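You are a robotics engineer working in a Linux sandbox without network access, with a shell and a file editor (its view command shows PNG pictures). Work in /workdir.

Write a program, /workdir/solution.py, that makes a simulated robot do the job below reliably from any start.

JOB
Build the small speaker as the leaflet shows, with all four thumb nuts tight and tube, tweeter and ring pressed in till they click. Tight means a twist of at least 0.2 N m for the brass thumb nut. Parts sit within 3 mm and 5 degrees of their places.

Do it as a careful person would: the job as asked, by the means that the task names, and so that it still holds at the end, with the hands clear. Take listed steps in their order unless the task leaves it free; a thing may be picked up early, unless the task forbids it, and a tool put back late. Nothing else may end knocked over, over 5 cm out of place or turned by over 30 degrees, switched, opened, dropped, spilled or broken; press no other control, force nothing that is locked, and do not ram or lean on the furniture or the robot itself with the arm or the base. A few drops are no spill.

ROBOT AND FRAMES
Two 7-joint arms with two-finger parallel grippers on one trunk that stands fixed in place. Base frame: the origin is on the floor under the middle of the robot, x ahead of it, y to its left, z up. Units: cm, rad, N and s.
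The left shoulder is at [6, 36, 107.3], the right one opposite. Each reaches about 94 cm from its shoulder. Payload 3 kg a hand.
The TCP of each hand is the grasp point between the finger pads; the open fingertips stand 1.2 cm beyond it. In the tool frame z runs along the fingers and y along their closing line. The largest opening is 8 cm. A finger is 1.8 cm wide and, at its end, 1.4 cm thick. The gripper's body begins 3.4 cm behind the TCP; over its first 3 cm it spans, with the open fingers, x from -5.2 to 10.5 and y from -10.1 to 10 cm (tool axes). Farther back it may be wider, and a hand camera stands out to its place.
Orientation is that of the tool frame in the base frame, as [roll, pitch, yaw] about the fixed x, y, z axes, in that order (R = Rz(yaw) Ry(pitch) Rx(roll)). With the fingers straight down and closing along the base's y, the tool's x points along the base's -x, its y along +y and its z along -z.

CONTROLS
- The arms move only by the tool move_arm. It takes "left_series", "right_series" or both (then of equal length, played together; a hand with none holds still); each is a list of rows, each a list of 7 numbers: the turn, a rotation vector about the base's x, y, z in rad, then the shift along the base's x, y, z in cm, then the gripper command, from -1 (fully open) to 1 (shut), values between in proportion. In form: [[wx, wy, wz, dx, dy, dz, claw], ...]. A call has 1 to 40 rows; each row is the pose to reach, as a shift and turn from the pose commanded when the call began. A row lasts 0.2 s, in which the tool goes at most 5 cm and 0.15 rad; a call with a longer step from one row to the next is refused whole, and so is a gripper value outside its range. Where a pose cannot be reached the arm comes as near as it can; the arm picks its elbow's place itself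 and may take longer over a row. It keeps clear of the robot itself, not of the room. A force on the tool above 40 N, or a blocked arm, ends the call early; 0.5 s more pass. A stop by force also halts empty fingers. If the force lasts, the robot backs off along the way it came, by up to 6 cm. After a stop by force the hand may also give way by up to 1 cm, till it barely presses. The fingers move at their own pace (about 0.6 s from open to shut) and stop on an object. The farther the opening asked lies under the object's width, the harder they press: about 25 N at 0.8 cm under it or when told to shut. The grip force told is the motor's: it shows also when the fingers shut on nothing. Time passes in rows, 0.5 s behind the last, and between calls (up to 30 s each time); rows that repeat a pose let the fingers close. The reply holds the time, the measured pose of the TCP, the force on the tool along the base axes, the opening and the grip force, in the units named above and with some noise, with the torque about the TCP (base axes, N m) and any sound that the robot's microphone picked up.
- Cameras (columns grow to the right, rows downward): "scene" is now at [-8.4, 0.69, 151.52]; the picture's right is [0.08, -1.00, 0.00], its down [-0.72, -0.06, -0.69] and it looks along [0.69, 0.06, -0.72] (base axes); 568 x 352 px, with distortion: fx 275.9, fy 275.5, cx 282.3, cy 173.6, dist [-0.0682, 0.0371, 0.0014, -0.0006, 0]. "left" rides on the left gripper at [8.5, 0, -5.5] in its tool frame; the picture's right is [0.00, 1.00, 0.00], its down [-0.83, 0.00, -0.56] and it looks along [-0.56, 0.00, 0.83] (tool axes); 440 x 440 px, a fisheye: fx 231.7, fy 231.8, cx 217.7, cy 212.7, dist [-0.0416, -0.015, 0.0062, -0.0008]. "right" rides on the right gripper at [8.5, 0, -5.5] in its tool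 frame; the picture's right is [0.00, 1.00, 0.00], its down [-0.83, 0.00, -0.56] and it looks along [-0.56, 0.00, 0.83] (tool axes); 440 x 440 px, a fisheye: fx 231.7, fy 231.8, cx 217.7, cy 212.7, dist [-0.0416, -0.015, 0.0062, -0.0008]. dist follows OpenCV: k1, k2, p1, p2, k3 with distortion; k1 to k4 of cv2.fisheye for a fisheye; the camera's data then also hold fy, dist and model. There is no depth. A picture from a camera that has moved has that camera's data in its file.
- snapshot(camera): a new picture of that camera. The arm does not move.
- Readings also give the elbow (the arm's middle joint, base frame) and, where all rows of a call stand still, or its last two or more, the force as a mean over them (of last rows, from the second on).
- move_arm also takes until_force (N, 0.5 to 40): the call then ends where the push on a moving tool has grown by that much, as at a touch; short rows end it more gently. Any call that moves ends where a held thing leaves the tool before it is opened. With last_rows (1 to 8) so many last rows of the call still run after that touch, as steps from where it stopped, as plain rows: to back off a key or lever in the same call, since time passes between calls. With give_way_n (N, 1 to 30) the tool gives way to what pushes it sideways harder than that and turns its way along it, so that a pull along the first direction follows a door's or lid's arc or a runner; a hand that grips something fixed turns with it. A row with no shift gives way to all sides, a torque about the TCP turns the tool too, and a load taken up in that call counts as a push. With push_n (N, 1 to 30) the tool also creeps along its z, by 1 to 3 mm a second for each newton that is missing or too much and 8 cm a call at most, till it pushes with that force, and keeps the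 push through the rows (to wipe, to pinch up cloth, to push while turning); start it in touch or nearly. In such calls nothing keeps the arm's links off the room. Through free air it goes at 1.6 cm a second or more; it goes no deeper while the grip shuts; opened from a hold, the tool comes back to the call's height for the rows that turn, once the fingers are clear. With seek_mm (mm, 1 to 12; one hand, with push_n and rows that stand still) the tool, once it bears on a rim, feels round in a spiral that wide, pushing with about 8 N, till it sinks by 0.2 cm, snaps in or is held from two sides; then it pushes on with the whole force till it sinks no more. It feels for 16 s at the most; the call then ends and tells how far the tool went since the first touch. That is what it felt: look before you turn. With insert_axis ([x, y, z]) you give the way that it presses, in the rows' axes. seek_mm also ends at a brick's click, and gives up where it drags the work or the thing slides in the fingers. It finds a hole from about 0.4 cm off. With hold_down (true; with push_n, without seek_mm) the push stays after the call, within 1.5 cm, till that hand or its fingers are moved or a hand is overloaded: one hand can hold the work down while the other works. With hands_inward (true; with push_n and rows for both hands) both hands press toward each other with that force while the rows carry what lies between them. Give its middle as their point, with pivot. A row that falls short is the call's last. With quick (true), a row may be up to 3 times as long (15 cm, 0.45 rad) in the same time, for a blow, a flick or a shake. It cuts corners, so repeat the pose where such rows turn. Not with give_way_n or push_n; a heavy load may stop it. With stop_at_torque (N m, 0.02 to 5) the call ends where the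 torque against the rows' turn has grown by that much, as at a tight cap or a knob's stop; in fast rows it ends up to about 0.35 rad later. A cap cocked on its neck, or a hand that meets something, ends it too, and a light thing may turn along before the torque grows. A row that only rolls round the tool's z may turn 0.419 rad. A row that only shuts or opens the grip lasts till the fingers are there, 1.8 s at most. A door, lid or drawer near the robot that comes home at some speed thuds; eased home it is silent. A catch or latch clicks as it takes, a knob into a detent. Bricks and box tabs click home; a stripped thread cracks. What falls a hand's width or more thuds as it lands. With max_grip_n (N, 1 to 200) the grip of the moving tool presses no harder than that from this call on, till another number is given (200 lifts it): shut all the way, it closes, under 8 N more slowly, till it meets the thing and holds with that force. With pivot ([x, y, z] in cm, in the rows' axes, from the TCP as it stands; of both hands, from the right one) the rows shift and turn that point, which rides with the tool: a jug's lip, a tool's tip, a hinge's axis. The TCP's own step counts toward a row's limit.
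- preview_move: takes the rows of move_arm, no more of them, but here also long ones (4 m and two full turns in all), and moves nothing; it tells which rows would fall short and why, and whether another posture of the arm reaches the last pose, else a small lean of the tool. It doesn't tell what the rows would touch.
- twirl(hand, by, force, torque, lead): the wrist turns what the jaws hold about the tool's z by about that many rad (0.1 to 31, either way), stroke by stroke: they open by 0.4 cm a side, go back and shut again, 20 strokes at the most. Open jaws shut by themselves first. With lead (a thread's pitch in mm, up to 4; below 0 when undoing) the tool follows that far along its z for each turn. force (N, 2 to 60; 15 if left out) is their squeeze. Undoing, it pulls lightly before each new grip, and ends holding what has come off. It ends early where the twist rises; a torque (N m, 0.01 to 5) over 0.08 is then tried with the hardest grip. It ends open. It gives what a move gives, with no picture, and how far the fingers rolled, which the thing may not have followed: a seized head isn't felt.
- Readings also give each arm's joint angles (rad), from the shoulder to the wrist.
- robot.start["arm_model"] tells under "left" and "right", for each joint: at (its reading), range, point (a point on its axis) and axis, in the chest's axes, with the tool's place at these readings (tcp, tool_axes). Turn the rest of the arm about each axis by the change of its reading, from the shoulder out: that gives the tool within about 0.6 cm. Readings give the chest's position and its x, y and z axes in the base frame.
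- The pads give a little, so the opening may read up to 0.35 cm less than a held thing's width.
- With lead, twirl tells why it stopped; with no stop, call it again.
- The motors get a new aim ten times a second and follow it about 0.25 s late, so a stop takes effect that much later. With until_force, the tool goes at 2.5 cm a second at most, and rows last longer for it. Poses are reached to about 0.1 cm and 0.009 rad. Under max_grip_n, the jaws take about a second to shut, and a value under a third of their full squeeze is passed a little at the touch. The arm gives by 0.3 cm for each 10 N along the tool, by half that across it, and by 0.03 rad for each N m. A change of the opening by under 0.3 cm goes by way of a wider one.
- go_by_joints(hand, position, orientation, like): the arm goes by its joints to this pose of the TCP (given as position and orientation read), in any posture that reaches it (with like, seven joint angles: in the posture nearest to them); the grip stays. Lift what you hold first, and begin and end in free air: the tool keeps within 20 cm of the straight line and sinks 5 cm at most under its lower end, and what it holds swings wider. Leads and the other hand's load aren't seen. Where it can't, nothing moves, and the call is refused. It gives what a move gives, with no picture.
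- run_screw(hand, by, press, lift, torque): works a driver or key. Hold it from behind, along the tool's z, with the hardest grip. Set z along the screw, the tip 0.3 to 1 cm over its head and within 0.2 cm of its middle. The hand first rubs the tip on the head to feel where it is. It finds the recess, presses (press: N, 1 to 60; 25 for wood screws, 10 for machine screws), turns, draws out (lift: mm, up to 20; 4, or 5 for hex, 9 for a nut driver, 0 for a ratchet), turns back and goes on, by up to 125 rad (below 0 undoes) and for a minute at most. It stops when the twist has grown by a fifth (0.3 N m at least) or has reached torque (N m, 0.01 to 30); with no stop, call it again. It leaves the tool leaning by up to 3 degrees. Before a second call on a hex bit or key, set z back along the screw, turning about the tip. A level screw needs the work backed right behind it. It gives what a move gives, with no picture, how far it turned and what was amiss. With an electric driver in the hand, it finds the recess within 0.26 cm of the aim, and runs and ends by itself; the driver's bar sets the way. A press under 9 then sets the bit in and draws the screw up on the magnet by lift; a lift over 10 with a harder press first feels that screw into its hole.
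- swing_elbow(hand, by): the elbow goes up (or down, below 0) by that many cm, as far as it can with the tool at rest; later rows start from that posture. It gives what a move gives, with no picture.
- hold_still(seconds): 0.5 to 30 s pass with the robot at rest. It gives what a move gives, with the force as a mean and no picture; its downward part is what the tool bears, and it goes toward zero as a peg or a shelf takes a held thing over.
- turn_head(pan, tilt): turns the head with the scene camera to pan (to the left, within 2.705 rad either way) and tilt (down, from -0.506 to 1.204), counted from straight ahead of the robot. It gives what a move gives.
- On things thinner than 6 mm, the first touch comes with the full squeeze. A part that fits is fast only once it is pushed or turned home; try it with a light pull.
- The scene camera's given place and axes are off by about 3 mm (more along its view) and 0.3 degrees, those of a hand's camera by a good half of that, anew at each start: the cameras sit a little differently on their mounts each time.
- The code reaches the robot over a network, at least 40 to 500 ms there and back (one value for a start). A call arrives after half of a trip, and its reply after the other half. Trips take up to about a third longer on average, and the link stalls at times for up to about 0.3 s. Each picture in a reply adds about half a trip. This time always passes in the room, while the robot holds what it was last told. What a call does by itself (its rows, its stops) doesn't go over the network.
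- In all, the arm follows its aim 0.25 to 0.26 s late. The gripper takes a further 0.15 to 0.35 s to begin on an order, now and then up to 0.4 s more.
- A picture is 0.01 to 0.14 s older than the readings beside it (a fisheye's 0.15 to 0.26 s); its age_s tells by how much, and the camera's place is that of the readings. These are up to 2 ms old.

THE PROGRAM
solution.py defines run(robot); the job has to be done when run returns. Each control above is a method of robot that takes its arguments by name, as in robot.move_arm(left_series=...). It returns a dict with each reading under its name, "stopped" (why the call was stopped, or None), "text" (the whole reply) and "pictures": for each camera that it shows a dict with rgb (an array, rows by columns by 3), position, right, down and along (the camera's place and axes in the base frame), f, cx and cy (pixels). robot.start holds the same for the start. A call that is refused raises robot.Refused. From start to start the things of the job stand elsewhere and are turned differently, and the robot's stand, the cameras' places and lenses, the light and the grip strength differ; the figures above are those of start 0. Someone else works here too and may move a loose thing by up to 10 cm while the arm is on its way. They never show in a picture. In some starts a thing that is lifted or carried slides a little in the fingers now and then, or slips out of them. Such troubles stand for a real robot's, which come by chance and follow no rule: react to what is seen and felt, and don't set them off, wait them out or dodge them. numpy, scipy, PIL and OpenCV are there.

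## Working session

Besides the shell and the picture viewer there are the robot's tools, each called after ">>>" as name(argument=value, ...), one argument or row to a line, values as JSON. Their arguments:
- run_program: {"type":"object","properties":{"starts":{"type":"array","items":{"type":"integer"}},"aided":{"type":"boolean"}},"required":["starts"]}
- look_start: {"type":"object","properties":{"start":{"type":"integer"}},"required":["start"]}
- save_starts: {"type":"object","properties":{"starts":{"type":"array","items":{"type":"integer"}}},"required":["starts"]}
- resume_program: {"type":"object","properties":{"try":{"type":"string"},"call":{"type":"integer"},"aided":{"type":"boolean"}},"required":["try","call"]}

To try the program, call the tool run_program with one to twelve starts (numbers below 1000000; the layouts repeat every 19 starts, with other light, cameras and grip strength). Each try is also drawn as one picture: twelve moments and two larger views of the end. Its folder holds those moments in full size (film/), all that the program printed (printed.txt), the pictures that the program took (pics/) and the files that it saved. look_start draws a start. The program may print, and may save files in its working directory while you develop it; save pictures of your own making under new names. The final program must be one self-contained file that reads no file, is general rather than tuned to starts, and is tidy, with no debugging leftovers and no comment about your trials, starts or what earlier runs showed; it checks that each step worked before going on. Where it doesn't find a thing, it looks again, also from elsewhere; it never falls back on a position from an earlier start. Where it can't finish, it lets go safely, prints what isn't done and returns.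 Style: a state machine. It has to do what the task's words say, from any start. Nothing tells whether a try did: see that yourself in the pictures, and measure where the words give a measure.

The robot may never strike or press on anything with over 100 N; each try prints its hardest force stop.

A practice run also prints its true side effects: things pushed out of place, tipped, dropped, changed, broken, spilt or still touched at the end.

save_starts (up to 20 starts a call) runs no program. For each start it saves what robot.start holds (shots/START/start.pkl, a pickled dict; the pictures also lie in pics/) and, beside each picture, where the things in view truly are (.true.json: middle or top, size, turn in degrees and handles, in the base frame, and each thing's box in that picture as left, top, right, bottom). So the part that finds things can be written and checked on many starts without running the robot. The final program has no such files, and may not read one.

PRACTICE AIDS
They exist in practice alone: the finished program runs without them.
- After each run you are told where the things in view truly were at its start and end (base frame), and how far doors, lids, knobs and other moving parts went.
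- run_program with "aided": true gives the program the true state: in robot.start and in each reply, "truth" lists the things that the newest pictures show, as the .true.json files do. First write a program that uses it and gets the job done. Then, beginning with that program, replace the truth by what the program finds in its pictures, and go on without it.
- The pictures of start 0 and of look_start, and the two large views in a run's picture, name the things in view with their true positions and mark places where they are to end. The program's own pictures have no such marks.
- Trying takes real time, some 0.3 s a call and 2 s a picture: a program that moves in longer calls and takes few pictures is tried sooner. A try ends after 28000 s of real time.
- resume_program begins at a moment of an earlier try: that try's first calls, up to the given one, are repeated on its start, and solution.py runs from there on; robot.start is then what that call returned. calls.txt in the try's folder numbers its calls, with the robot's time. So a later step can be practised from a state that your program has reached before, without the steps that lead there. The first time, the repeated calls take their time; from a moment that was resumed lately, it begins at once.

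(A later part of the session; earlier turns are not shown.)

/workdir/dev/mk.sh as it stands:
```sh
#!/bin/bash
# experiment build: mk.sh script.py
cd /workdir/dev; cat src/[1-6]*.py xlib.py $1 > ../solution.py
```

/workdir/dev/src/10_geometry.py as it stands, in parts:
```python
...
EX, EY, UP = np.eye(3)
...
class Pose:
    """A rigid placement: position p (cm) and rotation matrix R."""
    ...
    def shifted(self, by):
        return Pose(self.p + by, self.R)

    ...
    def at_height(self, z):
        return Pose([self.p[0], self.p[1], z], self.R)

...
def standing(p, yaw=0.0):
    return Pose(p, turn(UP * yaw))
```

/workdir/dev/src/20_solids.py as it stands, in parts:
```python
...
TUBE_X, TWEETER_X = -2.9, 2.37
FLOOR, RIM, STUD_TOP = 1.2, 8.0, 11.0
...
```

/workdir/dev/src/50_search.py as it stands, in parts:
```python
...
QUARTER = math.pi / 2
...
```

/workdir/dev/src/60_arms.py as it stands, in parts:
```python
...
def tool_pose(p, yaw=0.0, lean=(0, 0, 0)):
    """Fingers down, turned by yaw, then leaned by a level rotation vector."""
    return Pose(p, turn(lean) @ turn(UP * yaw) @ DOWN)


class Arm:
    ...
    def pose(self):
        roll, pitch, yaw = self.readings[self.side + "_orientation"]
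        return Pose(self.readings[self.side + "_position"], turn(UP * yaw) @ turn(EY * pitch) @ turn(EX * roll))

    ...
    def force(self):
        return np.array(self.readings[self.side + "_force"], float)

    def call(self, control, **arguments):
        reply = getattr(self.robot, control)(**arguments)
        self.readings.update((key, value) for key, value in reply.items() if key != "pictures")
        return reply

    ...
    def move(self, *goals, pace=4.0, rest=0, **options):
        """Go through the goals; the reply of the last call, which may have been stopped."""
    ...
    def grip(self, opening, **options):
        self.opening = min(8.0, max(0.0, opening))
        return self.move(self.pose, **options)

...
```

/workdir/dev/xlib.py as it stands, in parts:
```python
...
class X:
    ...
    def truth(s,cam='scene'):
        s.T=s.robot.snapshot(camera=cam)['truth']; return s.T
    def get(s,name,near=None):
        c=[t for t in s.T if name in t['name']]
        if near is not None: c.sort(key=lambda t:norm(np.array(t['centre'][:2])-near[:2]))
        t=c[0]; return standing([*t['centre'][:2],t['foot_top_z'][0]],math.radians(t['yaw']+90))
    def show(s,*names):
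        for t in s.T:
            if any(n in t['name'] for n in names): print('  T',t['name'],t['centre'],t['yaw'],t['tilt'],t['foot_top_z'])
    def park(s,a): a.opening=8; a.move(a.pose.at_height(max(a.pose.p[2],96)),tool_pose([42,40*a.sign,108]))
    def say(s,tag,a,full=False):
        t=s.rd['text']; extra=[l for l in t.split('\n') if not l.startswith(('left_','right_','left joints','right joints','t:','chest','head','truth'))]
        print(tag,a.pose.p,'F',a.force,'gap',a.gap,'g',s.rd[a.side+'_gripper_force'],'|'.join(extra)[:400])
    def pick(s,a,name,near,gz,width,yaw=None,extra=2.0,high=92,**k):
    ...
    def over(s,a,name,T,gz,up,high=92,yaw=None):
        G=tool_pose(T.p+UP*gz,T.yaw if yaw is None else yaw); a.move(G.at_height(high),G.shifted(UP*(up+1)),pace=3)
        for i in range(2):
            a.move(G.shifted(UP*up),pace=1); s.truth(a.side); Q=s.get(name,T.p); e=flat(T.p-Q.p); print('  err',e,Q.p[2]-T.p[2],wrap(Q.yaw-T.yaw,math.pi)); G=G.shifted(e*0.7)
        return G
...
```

```bash
cd /workdir/dev; tail -1 ../runs/017_start9/calls.txt
cat > x7.py <<'E'
def run(robot):
    x=X(robot); L,R=x.L,x.R
    C=standing([71.16,-7.88,73.8],-0.017)
    for a,name,T,gz,w,up in ((L,'tube',[TUBE_X,0,5.3],5.0,3.6,4.0),(R,'tweeter',[TWEETER_X,0,7.3],3.0,4.6,2.0),(R,'ring',[TWEETER_X,0,9.75],1.5,4.5,1.6)):
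        x.truth(); x.pick(a,name,[60,0],gz,w,yaw=0)
        G=x.over(a,name,C@Pose(T),gz,up,yaw=0)
        a.move(G.shifted(-UP*0.3),pace=0.15,until_force=3); x.say('down %.2f'%(a.pose.p[2]-G.p[2]),a)
        for i in range(12):
            a.move(a.pose.shifted(-UP*0.12),rest=2); x.say(' press %.2f'%(a.pose.p[2]-G.p[2]),a)
            if a.force[2]>28: break
        a.move(a.pose.shifted(UP*a.force[2]*0.03),rest=2); x.say('relax %.2f'%(a.pose.p[2]-G.p[2]),a)
        a.move(a.pose.shifted(UP*0.6),pace=0.05,until_force=4); x.say('pull %.2f'%(a.pose.p[2]-G.p[2]),a)
        a.grip(w+1); a.move(a.pose.at_height(92),pace=2); x.truth(a.side); x.show(name,'cabinet'); x.park(a)
E
./mk.sh x7.py
```

```text
223 525.5 s move_arm
```

>>> resume_program(
  try="017_start9",
  call=223,
  aided=true,
)

```text
start 9: the program ran to its end; ended at 681 s after 96 calls; force stops 0; side effects: none; picture: runs/018_start9/film.png
truly, at the start (base frame, cm): open speaker cabinet middle [71.5, -7.7, 79.3], turned -90.0 degrees; crossover board middle [57.9, 22.9, 74.7], turned 95.0 degrees; speaker baffle middle [54.0, -7.7, 74.9], turned -90.0 degrees; damping pad middle [48.5, 11.6, 75.0], turned 159.0 degrees; fibre gasket middle [72.5, 24.8, 74.6], turned -90.0 degrees; small woofer middle [82.3, 22.8, 76.0], turned 179.0 degrees; damping pad middle [61.8, -27.6, 75.0], turned 19.0 degrees; fibre gasket middle [72.5, -40.2, 74.6], turned -90.0 degrees; small woofer middle [76.7, -31.0, 76.0], turned -109.0 degrees; brass thumb nut middle [63.7, 34.6, 73.7], turned 30.0 degrees; brass thumb nut middle [52.8, 34.7, 73.7], turned 131.0 degrees; brass thumb nut middle [59.2, -39.4, 74.5], turned 80.0 degrees; brass thumb nut middle [48.0, -31.4, 74.5], turned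 149.0 degrees; dome tweeter middle [63.4, -49.6, 74.8], turned 15.0 degrees; waveguide ring middle [47.8, -42.0, 74.4], turned -84.0 degrees; bass tube middle [60.8, 12.6, 76.0], turned 147.0 degrees
truly, at the end (base frame, cm): open speaker cabinet middle [71.2, -7.9, 79.3], turned -91.0 degrees; speaker baffle middle [71.2, -7.9, 82.2], turned -91.0 degrees; fibre gasket middle [71.2, 0.7, 82.8], turned -91.0 degrees; small woofer middle [71.3, 0.6, 81.8], turned -90.0 degrees; fibre gasket middle [71.0, -16.4, 82.8], turned -91.0 degrees; small woofer middle [71.1, -16.4, 81.8], turned -91.0 degrees; brass thumb nut middle [63.7, 34.6, 73.7], turned 30.0 degrees; brass thumb nut middle [52.8, 34.7, 73.7], turned 131.0 degrees; brass thumb nut middle [67.0, -16.3, 84.6], turned -124.0 degrees; brass thumb nut middle [48.0, -31.4, 74.5], turned 149.0 degrees; dome tweeter middle [73.6, -7.9, 83.1], turned 15.0 degrees; waveguide ring middle [73.6, -7.9, 84.4], turned -67.0 degrees; bass tube middle [68.3, -7.8, 81.5], turned 147.0 degrees
truly, parts that move: seventh cooler louvre turns from 0 (shut) to 35 (open) degrees: 0 at the start, 0 to 0 on the way, 0 at the end; cooler cool button slides from 0 (shut) to 1 (open) mm: -0 at the start, -0 to -0 on the way, -0 at the end; cooler swing button slides from 0 (shut) to 1 (open) mm: -0 at the start, -0 to -0 on the way, -0 at the end; cooler speed button slides from 0 (shut) to 1 (open) mm: -0 at the start, -0 to -0 on the way, -0 at the end
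6  5.3] gap 4.49 g 36.1 
 press -0.08 [73.41 -7.97 84.02] F [ 0.  -1.9  8.3] gap 4.49 g 36.0 
 press -0.08 [73.41 -7.97 84.02] F [-1.5 -2.  10.2] gap 4.49 g 35.5 
 press -0.08 [73.41 -7.97 84.02] F [-3.7 -4.  12.5] gap 4.49 g 36.2 
 press -0.08 [73.41 -7.96 84.02] F [-3.3 -2.7 13.6] gap 4.49 g 35.9 
 press -0.08 [73.42 -7.96 84.02] F [-4.7 -3.6 17.7] gap 4.49 g 35.5 
 press -0.08 [73.42 -7.96 84.02] F [-5.  -4.2 19.6] gap 4.49 g 36.2 
 press -0.08 [73.43 -7.95 84.02] F [-7.4 -3.4 20.2] gap 4.49 g 36.0 
 press -0.08 [73.43 -7.95 84.02] F [-6.7 -4.3 22.2] gap 4.49 g 35.6 
relax -0.08 [73.44 -7.94 84.02] F [ 1.9 -1.1 10.2] gap 4.49 g 36.3 
pull -0.08 [73.44 -7.94 84.02] F [0.6 0.2 0.2] gap 4.49 g 35.9 stopped in row 3 (right hand): the force on the tool changed by as much as was asked; the commanded pose now lies on the row's line, as far along as the tool got
  T open speaker cabinet [71.2, -7.9, 79.3] -91.0 0 [73.8, 84.8]
  T dome tweeter [73.6, -7.9, 83.0] 15.0 0 [81.1, 84.8]
grip ring [ 47.9  -42.    75.29] F [-0.3  0.3  0.2] gap 4.38 g 36.0 
  err [0.03 0.08 0.  ] 1.4500000000000028 0.4009724354387525
  err [ 0.13 -0.02  0.  ] 1.6500000000000057 0.4009724354387525
down 0.68 [73.56 -7.86 85.73] F [1.5 0.  0.1] gap 4.39 g 35.4 stopped in row 9 (right hand): the force on the tool changed by as much as was asked; the commanded pose now lies on the row's line, as far along as the tool got
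 press 0.63 [73.58 -7.88 85.68] F [1.3 0.  0.7] gap 4.39 g 35.6 
 press 0.45 [73.66 -7.88 85.5 ] F [ 1.7 -2.4  1. ] gap 4.39 g 36.1 
 press 0.36 [73.64 -7.87 85.41] F [ 2.6 -2.6  0.5] gap 4.39 g 35.3 
 press 0.23 [73.64 -7.93 85.28] F [ 3.4 -0.7  1.9] gap 4.39 g 35.9 
 press 0.14 [73.64 -7.89 85.19] F [ 1.2 -1.9  2.7] gap 4.39 g 35.2 
 press 0.06 [73.66 -7.92 85.11] F [ 2.3 -2.6  2.5] gap 4.39 g 35.4 heard: snap
 press 0.06 [73.66 -7.92 85.11] F [-0.1 -3.2  5.7] gap 4.39 g 35.6 
 press 0.06 [73.66 -7.92 85.11] F [ 0.9 -2.6  6.3] gap 4.39 g 35.4 
 press 0.06 [73.66 -7.92 85.11] F [-1.9 -3.1  8.2] gap 4.39 g 35.4 
 press 0.04 [73.63 -7.91 85.09] F [ 1.8 -2.6 10.3] gap 4.39 g 35.8 heard: pop
 press 0.04 [73.64 -7.91 85.09] F [-3.2 -2.6 13.3] gap 4.39 g 35.5 
 press 0.04 [73.64 -7.9  85.09] F [-3.2 -3.5 15. ] gap 4.39 g 35.9 
relax 0.04 [73.65 -7.89 85.09] F [ 0.  -1.6  8. ] gap 4.39 g 35.9 
pull 0.20 [73.62 -7.87 85.25] F [ 1.6 -0.7 -1.3] gap 4.39 g 35.4 
  T open speaker cabinet [71.2, -7.9, 79.3] -91.0 0 [73.8, 84.8]
  T waveguide ring [73.6, -7.9, 84.4] -67.0 0 [83.8, 85.1]
```

```bash
cd /workdir; head -22 runs/018_start9/printed.txt | cut -c1-150
```

```text
grip tube [60.67 12.6  78.82] F [-0.3 -1.2 -0.2] gap 3.49 g 35.7 
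  err [-0.04 -0.23  0.  ] 4.0 1.0118376736367676
  err [-0.14  0.17  0.  ] 4.0 1.0118376736367676
down 2.80 [68.21 -7.87 86.9 ] F [-1.   1.1 -0.2] gap 3.49 g 35.8 stopped in row 9 (left hand): the force on the tool changed by as much as was asked; 
 press 2.73 [68.21 -7.89 86.83] F [-1.1  1.   0.6] gap 3.49 g 36.4 
 press 2.62 [68.2  -7.88 86.72] F [0.5 0.3 0.6] gap 3.49 g 36.0 
 press 2.51 [68.21 -7.89 86.61] F [ 0.1  0.3 -0.6] gap 3.49 g 36.4 
 press 2.41 [68.19 -7.89 86.51] F [0.7 0.6 0. ] gap 3.49 g 36.2 
 press 2.29 [68.19 -7.88 86.39] F [0.  0.8 0.1] gap 3.49 g 35.6 
 press 2.16 [68.21 -7.91 86.26] F [-0.7 -0.3 -0.1] gap 3.49 g 35.8 
 press 2.09 [68.22 -7.88 86.19] F [ 0.4 -0.3 -0.4] gap 3.49 g 36.5 
 press 1.94 [68.2  -7.9  86.04] F [ 0.8 -0.4  0. ] gap 3.49 g 36.5 
 press 1.80 [68.23 -7.92 85.9 ] F [-2.9  0.7  0.5] gap 3.49 g 35.9 
 press 1.67 [68.2  -7.91 85.77] F [-1.5  0.9  0. ] gap 3.49 g 36.0 
 press 1.55 [68.2  -7.9  85.65] F [-0.4 -0.4  0.3] gap 3.49 g 36.7 
 press 1.46 [68.21 -7.94 85.56] F [ 1.   2.1 -0.8] gap 3.49 g 36.3 
relax 1.36 [68.17 -7.93 85.46] F [-0.3  0.6 -1. ] gap 3.49 g 35.9 
pull 2.05 [68.2  -7.89 86.15] F [ 0.  -0.2 -0.3] gap 3.49 g 36.5 
  T open speaker cabinet [71.2, -7.9, 79.3] -91.0 0 [73.8, 84.8]
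  T bass tube [68.3, -7.9, 81.5] 147.0 0 [79.2, 83.7]
grip tweeter [ 63.29 -49.62  75.92] F [ 0.2 -0.4 -0.6] gap 4.46 g 35.7 
  err [-0.17 -0.02  0.  ] 2.1000000000000085 -1.291996938995747
```

```bash
cd /workdir; sed -n 23,32p runs/018_start9/printed.txt | cut -c1-150; sed -n '58,100p' runs/018_start9/calls.txt | tr '\n' ';'; ls runs/018_start9/pics | tail -8; ls runs/018_start9; python dev/mont.py $(ls runs/018_start9/pics/*right.png | tail -4) -c 2 -r -s 1.3
```

```text
  err [-0.07 -0.02  0.  ] 2.1000000000000085 -1.291996938995747
down 0.04 [73.32 -7.96 84.14] F [2.4 0.5 0.4] gap 4.49 g 36.0 stopped in row 15 (right hand): the force on the tool changed by as much as was asked; t
 press 0.03 [73.31 -7.96 84.13] F [ 2.6 -0.8  1.1] gap 4.49 g 36.1 
 press 0.02 [73.31 -7.96 84.12] F [ 2.  -0.8  2.6] gap 4.49 g 35.9 
 press -0.08 [73.41 -7.98 84.02] F [ 4.5 -0.4  2.9] gap 4.49 g 35.6 heard: snap
 press -0.08 [73.41 -7.98 84.02] F [ 1.6 -1.6  5.3] gap 4.49 g 36.1 
 press -0.08 [73.41 -7.97 84.02] F [ 0.  -1.9  8.3] gap 4.49 g 36.0 
 press -0.08 [73.41 -7.97 84.02] F [-1.5 -2.  10.2] gap 4.49 g 35.5 
 press -0.08 [73.41 -7.97 84.02] F [-3.7 -4.  12.5] gap 4.49 g 36.2 
 press -0.08 [73.41 -7.96 84.02] F [-3.3 -2.7 13.6] gap 4.49 g 35.9 
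58 106.1 s snapshot;59 108.9 s move_arm;60 110.2 s move_arm;61 110.5 s snapshot;62 112.3 s move_arm;63 112.7 s snapshot;64 113.2 s snapshot;65 113.6 s snapshot;66 115.0 s move_arm;67 115.4 s snapshot;68 120.3 s move_arm;69 120.6 s snapshot;70 123.0 s move_arm;71 123.3 s snapshot;72 125.7 s move_arm;73 127.3 s move_arm;74 128.5 s move_arm;75 128.8 s snapshot;76 132.4 s move_arm;77 132.7 s snapshot;78 136.5 s move_arm;79 136.8 s snapshot;80 138.6 s move_arm;81 139.6 s move_arm;82 141.6 s move_arm;83 142.8 s move_arm;84 144.6 s move_arm;85 147.5 s move_arm;86 148.9 s move_arm;87 149.2 s snapshot;88 150.4 s move_arm;89 150.7 s snapshot;90 154.5 s move_arm;91 154.8 s snapshot;92 156.9 s move_arm;93 158.7 s move_arm;94 159.1 s snapshot;95 162.4 s move_arm;96 162.8 s snapshot;97 166.7 s move_arm;98 167.0 s snapshot;99 168.7 s move_arm;100 169.7 s move_arm;342_right.json
342_right.png
350_right.json
350_right.png
352_right.json
352_right.png
371_right.json
371_right.png
calls.txt
film
film.png
pics
printed.txt
solution.py
```

View /tmp/m.png

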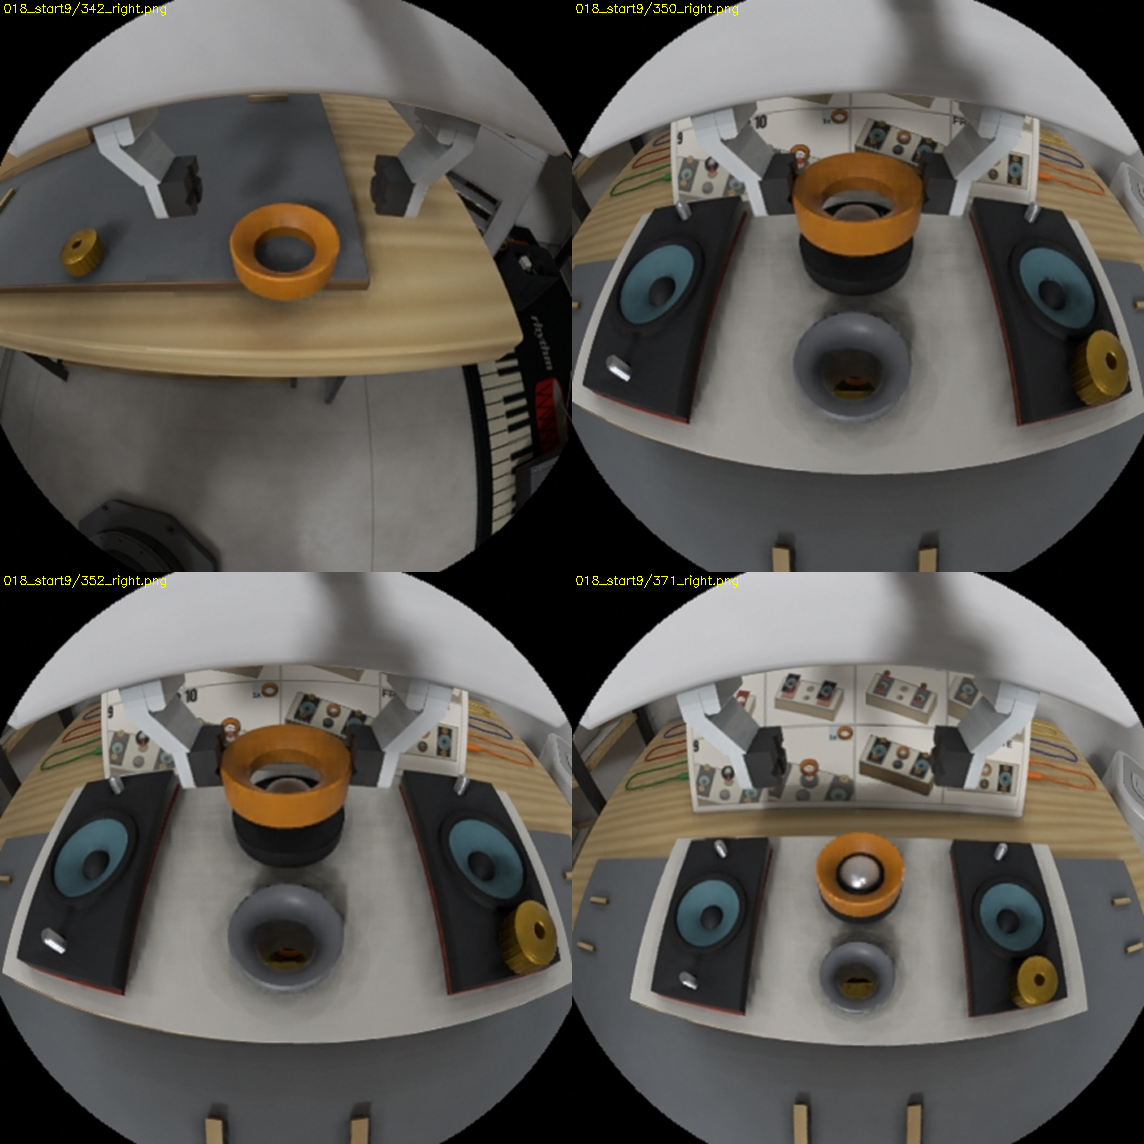

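```bash
cd /workdir/dev
cat > x8.py <<'E'
def run(robot):
    import sys
    out=sys.stdout; sys.stdout=open('log.txt','w',1)
    x=X(robot); L,R=x.L,x.R; x.park(L); x.park(R); x.truth(); C=x.get('cabinet'); F=x.get('baffle'); mid=-0.36
    for i in range(2):
        G=tool_pose(F([mid,0,1.35]),F.yaw+QUARTER); R.opening=3.3; R.move(G.at_height(86),G.shifted(UP*3)); x.truth('right'); F=x.get('baffle')
    R.move(G,pace=0.6); R.grip(0); R.move(G.shifted(UP*2),G.at_height(88),pace=2)
    G=tool_pose(C([mid,0,RIM+1.35]),C.yaw+QUARTER); R.move(G.at_height(88),G.shifted(UP*3.4),pace=2); R.move(G.shifted(UP*3.3)); R.move(G.shifted(-UP*0.3),pace=0.3,until_force=5); x.say('down %.2f'%(R.pose.p[2]-G.p[2]),R)
    if R.pose.p[2]-G.p[2]>1: R.move(R.pose,rest=2,push_n=6,seek_mm=3); x.say('seek',R)
    R.grip(3.2); R.move(R.pose.shifted(UP*2),R.pose.at_height(92),pace=2)
    a=R
    def say(t): x.say('%s %.2f T%s'%(t,a.pose.p[2]-G.p[2],x.rd[a.side+'_ft_torque']),a)
    for a,name,T,gz,w,up in ((R,'tweeter',[TWEETER_X,0,7.3],3.0,4.6,2.0),(R,'ring',[TWEETER_X,0,9.75],1.5,4.5,1.6),(L,'tube',[TUBE_X,0,5.3],5.0,3.6,4.0)):
        if a is L: x.park(R)
        x.truth(); C=x.get('cabinet'); x.pick(a,name,[60,0],gz,w,yaw=0)
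        G=x.over(a,name,C@Pose(T),gz,up,yaw=0)
        a.move(G.shifted(-UP*0.3),pace=0.3,until_force=3); say('down')
        for n in (4,6,9,14,25) if name!='tweeter' else (4,6,9):
            a.move(a.pose,rest=5,push_n=n); say('push%d'%n)
        a.call('hold_still',seconds=0.5); say('hold')
        a.grip(w+1); say('open'); x.truth(a.side); x.show('tweeter','ring','tube')
        if name!='tweeter':
            a.move(G); a.grip(0); say('regrip')
            for i in range(5): a.move(a.pose.shifted(UP*0.15)); say('pull')
            x.truth(a.side); x.show('tweeter','ring','tube')
            a.move(a.pose,rest=7,push_n=8); say('push8'); a.grip(w+1); say('open')
        a.move(a.pose.at_height(92),pace=2); x.truth(a.side); x.show('tweeter','ring','tube','cabinet')
    sys.stdout=out
E
./mk.sh x8.py
```

```text
(no output)
```

>>> run_program(
  starts=[7,9,11],
  aided=true,
)

```text
start 7: the program ran to its end; ended at 168 s after 106 calls; force stops 2, the hardest at 46 N; side effects: none; picture: runs/019_start7/film.png
truly, at the start (base frame, cm): open speaker cabinet middle [71.5, -2.7, 79.3], turned -90.0 degrees; crossover board middle [61.0, 39.2, 74.3], turned -130.0 degrees; speaker baffle middle [54.0, -2.7, 74.9], turned -90.0 degrees; damping pad middle [49.9, 17.0, 75.0], turned 70.0 degrees; fibre gasket middle [72.5, 29.8, 74.6], turned -90.0 degrees; small woofer middle [70.6, 21.2, 76.0], turned 108.0 degrees; damping pad middle [51.3, -23.7, 75.0], turned -5.0 degrees; fibre gasket middle [72.5, -35.2, 74.6], turned -90.0 degrees; small woofer middle [69.2, -23.9, 76.0], turned -56.0 degrees; brass thumb nut middle [54.4, 28.3, 74.5], turned 120.0 degrees; brass thumb nut middle [68.4, 38.5, 73.7], turned 31.0 degrees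; brass thumb nut middle [45.1, -29.4, 73.7], turned -11.0 degrees; brass thumb nut middle [56.3, -38.5, 74.5], turned -108.0 degrees; dome tweeter middle [71.6, -44.2, 74.8], turned 19.0 degrees; waveguide ring middle [51.5, -44.8, 73.6], turned -132.0 degrees; bass tube middle [74.4, 39.4, 75.2], turned 176.0 degrees
truly, at the end (base frame, cm): open speaker cabinet middle [71.6, -2.7, 79.3], turned -90.0 degrees; crossover board middle [61.0, 39.2, 74.3], turned -130.0 degrees; speaker baffle middle [71.6, -2.8, 82.2], turned -90.0 degrees; damping pad middle [49.9, 17.0, 75.0], turned 70.0 degrees; fibre gasket middle [72.5, 29.8, 74.6], turned -90.0 degrees; small woofer middle [70.6, 21.2, 76.0], turned 108.0 degrees; damping pad middle [51.3, -23.7, 75.0], turned -5.0 degrees; fibre gasket middle [72.5, -35.2, 74.6], turned -90.0 degrees; small woofer middle [69.2, -23.9, 76.0], turned -56.0 degrees; brass thumb nut middle [54.4, 28.3, 74.5], turned 120.0 degrees; brass thumb nut middle [68.4, 38.5, 73.7], turned 31.0 degrees; brass thumb nut middle [45.1, -29.4, 73.7], turned -11.0 degrees; brass thumb nut middle [56.3, -38.5, 74.5], turned -108.0 degrees; dome tweeter middle [74.0, -2.8, 83.0], turned 18.0 degrees; waveguide ring middle [74.0, -2.8, 84.3], turned -136.0 degrees; bass tube middle [68.7, -2.7, 81.3], turned 175.0 degrees

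start 9: the program ran to its end; ended at 176 s after 107 calls; force stops 1, the hardest at 40 N; side effects: none; picture: runs/019_start9/film.png
truly, at the start (base frame, cm): open speaker cabinet middle [71.5, -7.7, 79.3], turned -90.0 degrees; crossover board middle [57.9, 22.9, 74.7], turned 95.0 degrees; speaker baffle middle [54.0, -7.7, 74.9], turned -90.0 degrees; damping pad middle [48.5, 11.6, 75.0], turned 159.0 degrees; fibre gasket middle [72.5, 24.8, 74.6], turned -90.0 degrees; small woofer middle [82.3, 22.8, 76.0], turned 179.0 degrees; damping pad middle [61.8, -27.6, 75.0], turned 19.0 degrees; fibre gasket middle [72.5, -40.2, 74.6], turned -90.0 degrees; small woofer middle [76.7, -31.0, 76.0], turned -109.0 degrees; brass thumb nut middle [63.7, 34.6, 73.7], turned 30.0 degrees; brass thumb nut middle [52.8, 34.7, 73.7], turned 131.0 degrees; brass thumb nut middle [59.2, -39.4, 74.5], turned 80.0 degrees; brass thumb nut middle [48.0, -31.4, 74.5], turned 149.0 degrees; dome tweeter middle [63.4, -49.6, 74.8], turned 15.0 degrees; waveguide ring middle [47.8, -42.0, 74.4], turned -84.0 degrees; bass tube middle [60.8, 12.6, 76.0], turned 147.0 degrees
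truly, at the end (base frame, cm): open speaker cabinet middle [71.6, -7.7, 79.3], turned -90.0 degrees; crossover board middle [57.9, 22.9, 74.7], turned 95.0 degrees; speaker baffle middle [71.7, -7.7, 82.2], turned -90.0 degrees; damping pad middle [48.5, 11.6, 75.0], turned 159.0 degrees; fibre gasket middle [72.5, 24.8, 74.6], turned -90.0 degrees; small woofer middle [82.3, 22.8, 76.0], turned 179.0 degrees; damping pad middle [61.8, -27.6, 75.0], turned 19.0 degrees; fibre gasket middle [72.5, -40.2, 74.6], turned -90.0 degrees; small woofer middle [76.7, -31.0, 76.0], turned -109.0 degrees; brass thumb nut middle [63.7, 34.6, 73.7], turned 30.0 degrees; brass thumb nut middle [52.8, 34.7, 73.7], turned 131.0 degrees; brass thumb nut middle [59.2, -39.4, 74.5], turned 80.0 degrees; brass thumb nut middle [48.0, -31.4, 74.5], turned 149.0 degrees; dome tweeter middle [74.1, -7.7, 83.0], turned 14.0 degrees; waveguide ring middle [74.1, -7.7, 84.3], turned -84.0 degrees; bass tube middle [68.8, -7.7, 81.4], turned 147.0 degrees

start 11: the program ran to its end; ended at 172 s after 107 calls; force stops 0; side effects: none; picture: runs/019_start11/film.png
truly, at the start (base frame, cm): open speaker cabinet middle [71.5, -7.7, 79.3], turned -90.0 degrees; crossover board middle [55.5, 30.5, 74.7], turned 145.0 degrees; speaker baffle middle [54.0, -7.7, 74.9], turned -90.0 degrees; damping pad middle [58.6, 17.1, 75.0], turned -170.0 degrees; fibre gasket middle [72.5, 24.8, 74.6], turned -90.0 degrees; small woofer middle [74.9, 15.6, 76.0], turned -118.0 degrees; damping pad middle [60.0, -29.2, 75.0], turned -86.0 degrees; fibre gasket middle [72.5, -40.2, 74.6], turned -90.0 degrees; small woofer middle [69.5, -30.3, 76.0], turned -5.0 degrees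; brass thumb nut middle [66.3, 35.2, 73.7], turned -128.0 degrees; brass thumb nut middle [51.9, 21.1, 74.5], turned 73.0 degrees; brass thumb nut middle [45.4, -25.4, 73.9], turned 173.0 degrees; brass thumb nut middle [49.0, -36.8, 74.5], turned -10.0 degrees; dome tweeter middle [46.3, -49.1, 74.8], turned -5.0 degrees; waveguide ring middle [58.3, -44.0, 74.4], turned 140.0 degrees; bass tube middle [47.1, 27.9, 76.0], turned -94.0 degrees
truly, at the end (base frame, cm): open speaker cabinet middle [71.6, -7.7, 79.3], turned -90.0 degrees; crossover board middle [55.5, 30.5, 74.7], turned 145.0 degrees; speaker baffle middle [71.6, -7.7, 82.2], turned -90.0 degrees; damping pad middle [58.6, 17.1, 75.0], turned -170.0 degrees; fibre gasket middle [72.5, 24.8, 74.6], turned -90.0 degrees; small woofer middle [74.9, 15.6, 76.0], turned -118.0 degrees; damping pad middle [60.0, -29.2, 75.0], turned -86.0 degrees; fibre gasket middle [72.5, -40.2, 74.6], turned -90.0 degrees; small woofer middle [69.5, -30.3, 76.0], turned -5.0 degrees; brass thumb nut middle [66.3, 35.2, 73.7], turned -128.0 degrees; brass thumb nut middle [51.9, 21.1, 74.5], turned 73.0 degrees; brass thumb nut middle [45.4, -25.5, 73.9], turned 173.0 degrees; brass thumb nut middle [49.0, -36.8, 74.5], turned -10.0 degrees; dome tweeter middle [74.0, -7.7, 83.0], turned -5.0 degrees; waveguide ring middle [74.0, -7.7, 84.3], turned 137.0 degrees; bass tube middle [68.7, -7.7, 81.4], turned -94.0 degrees
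```

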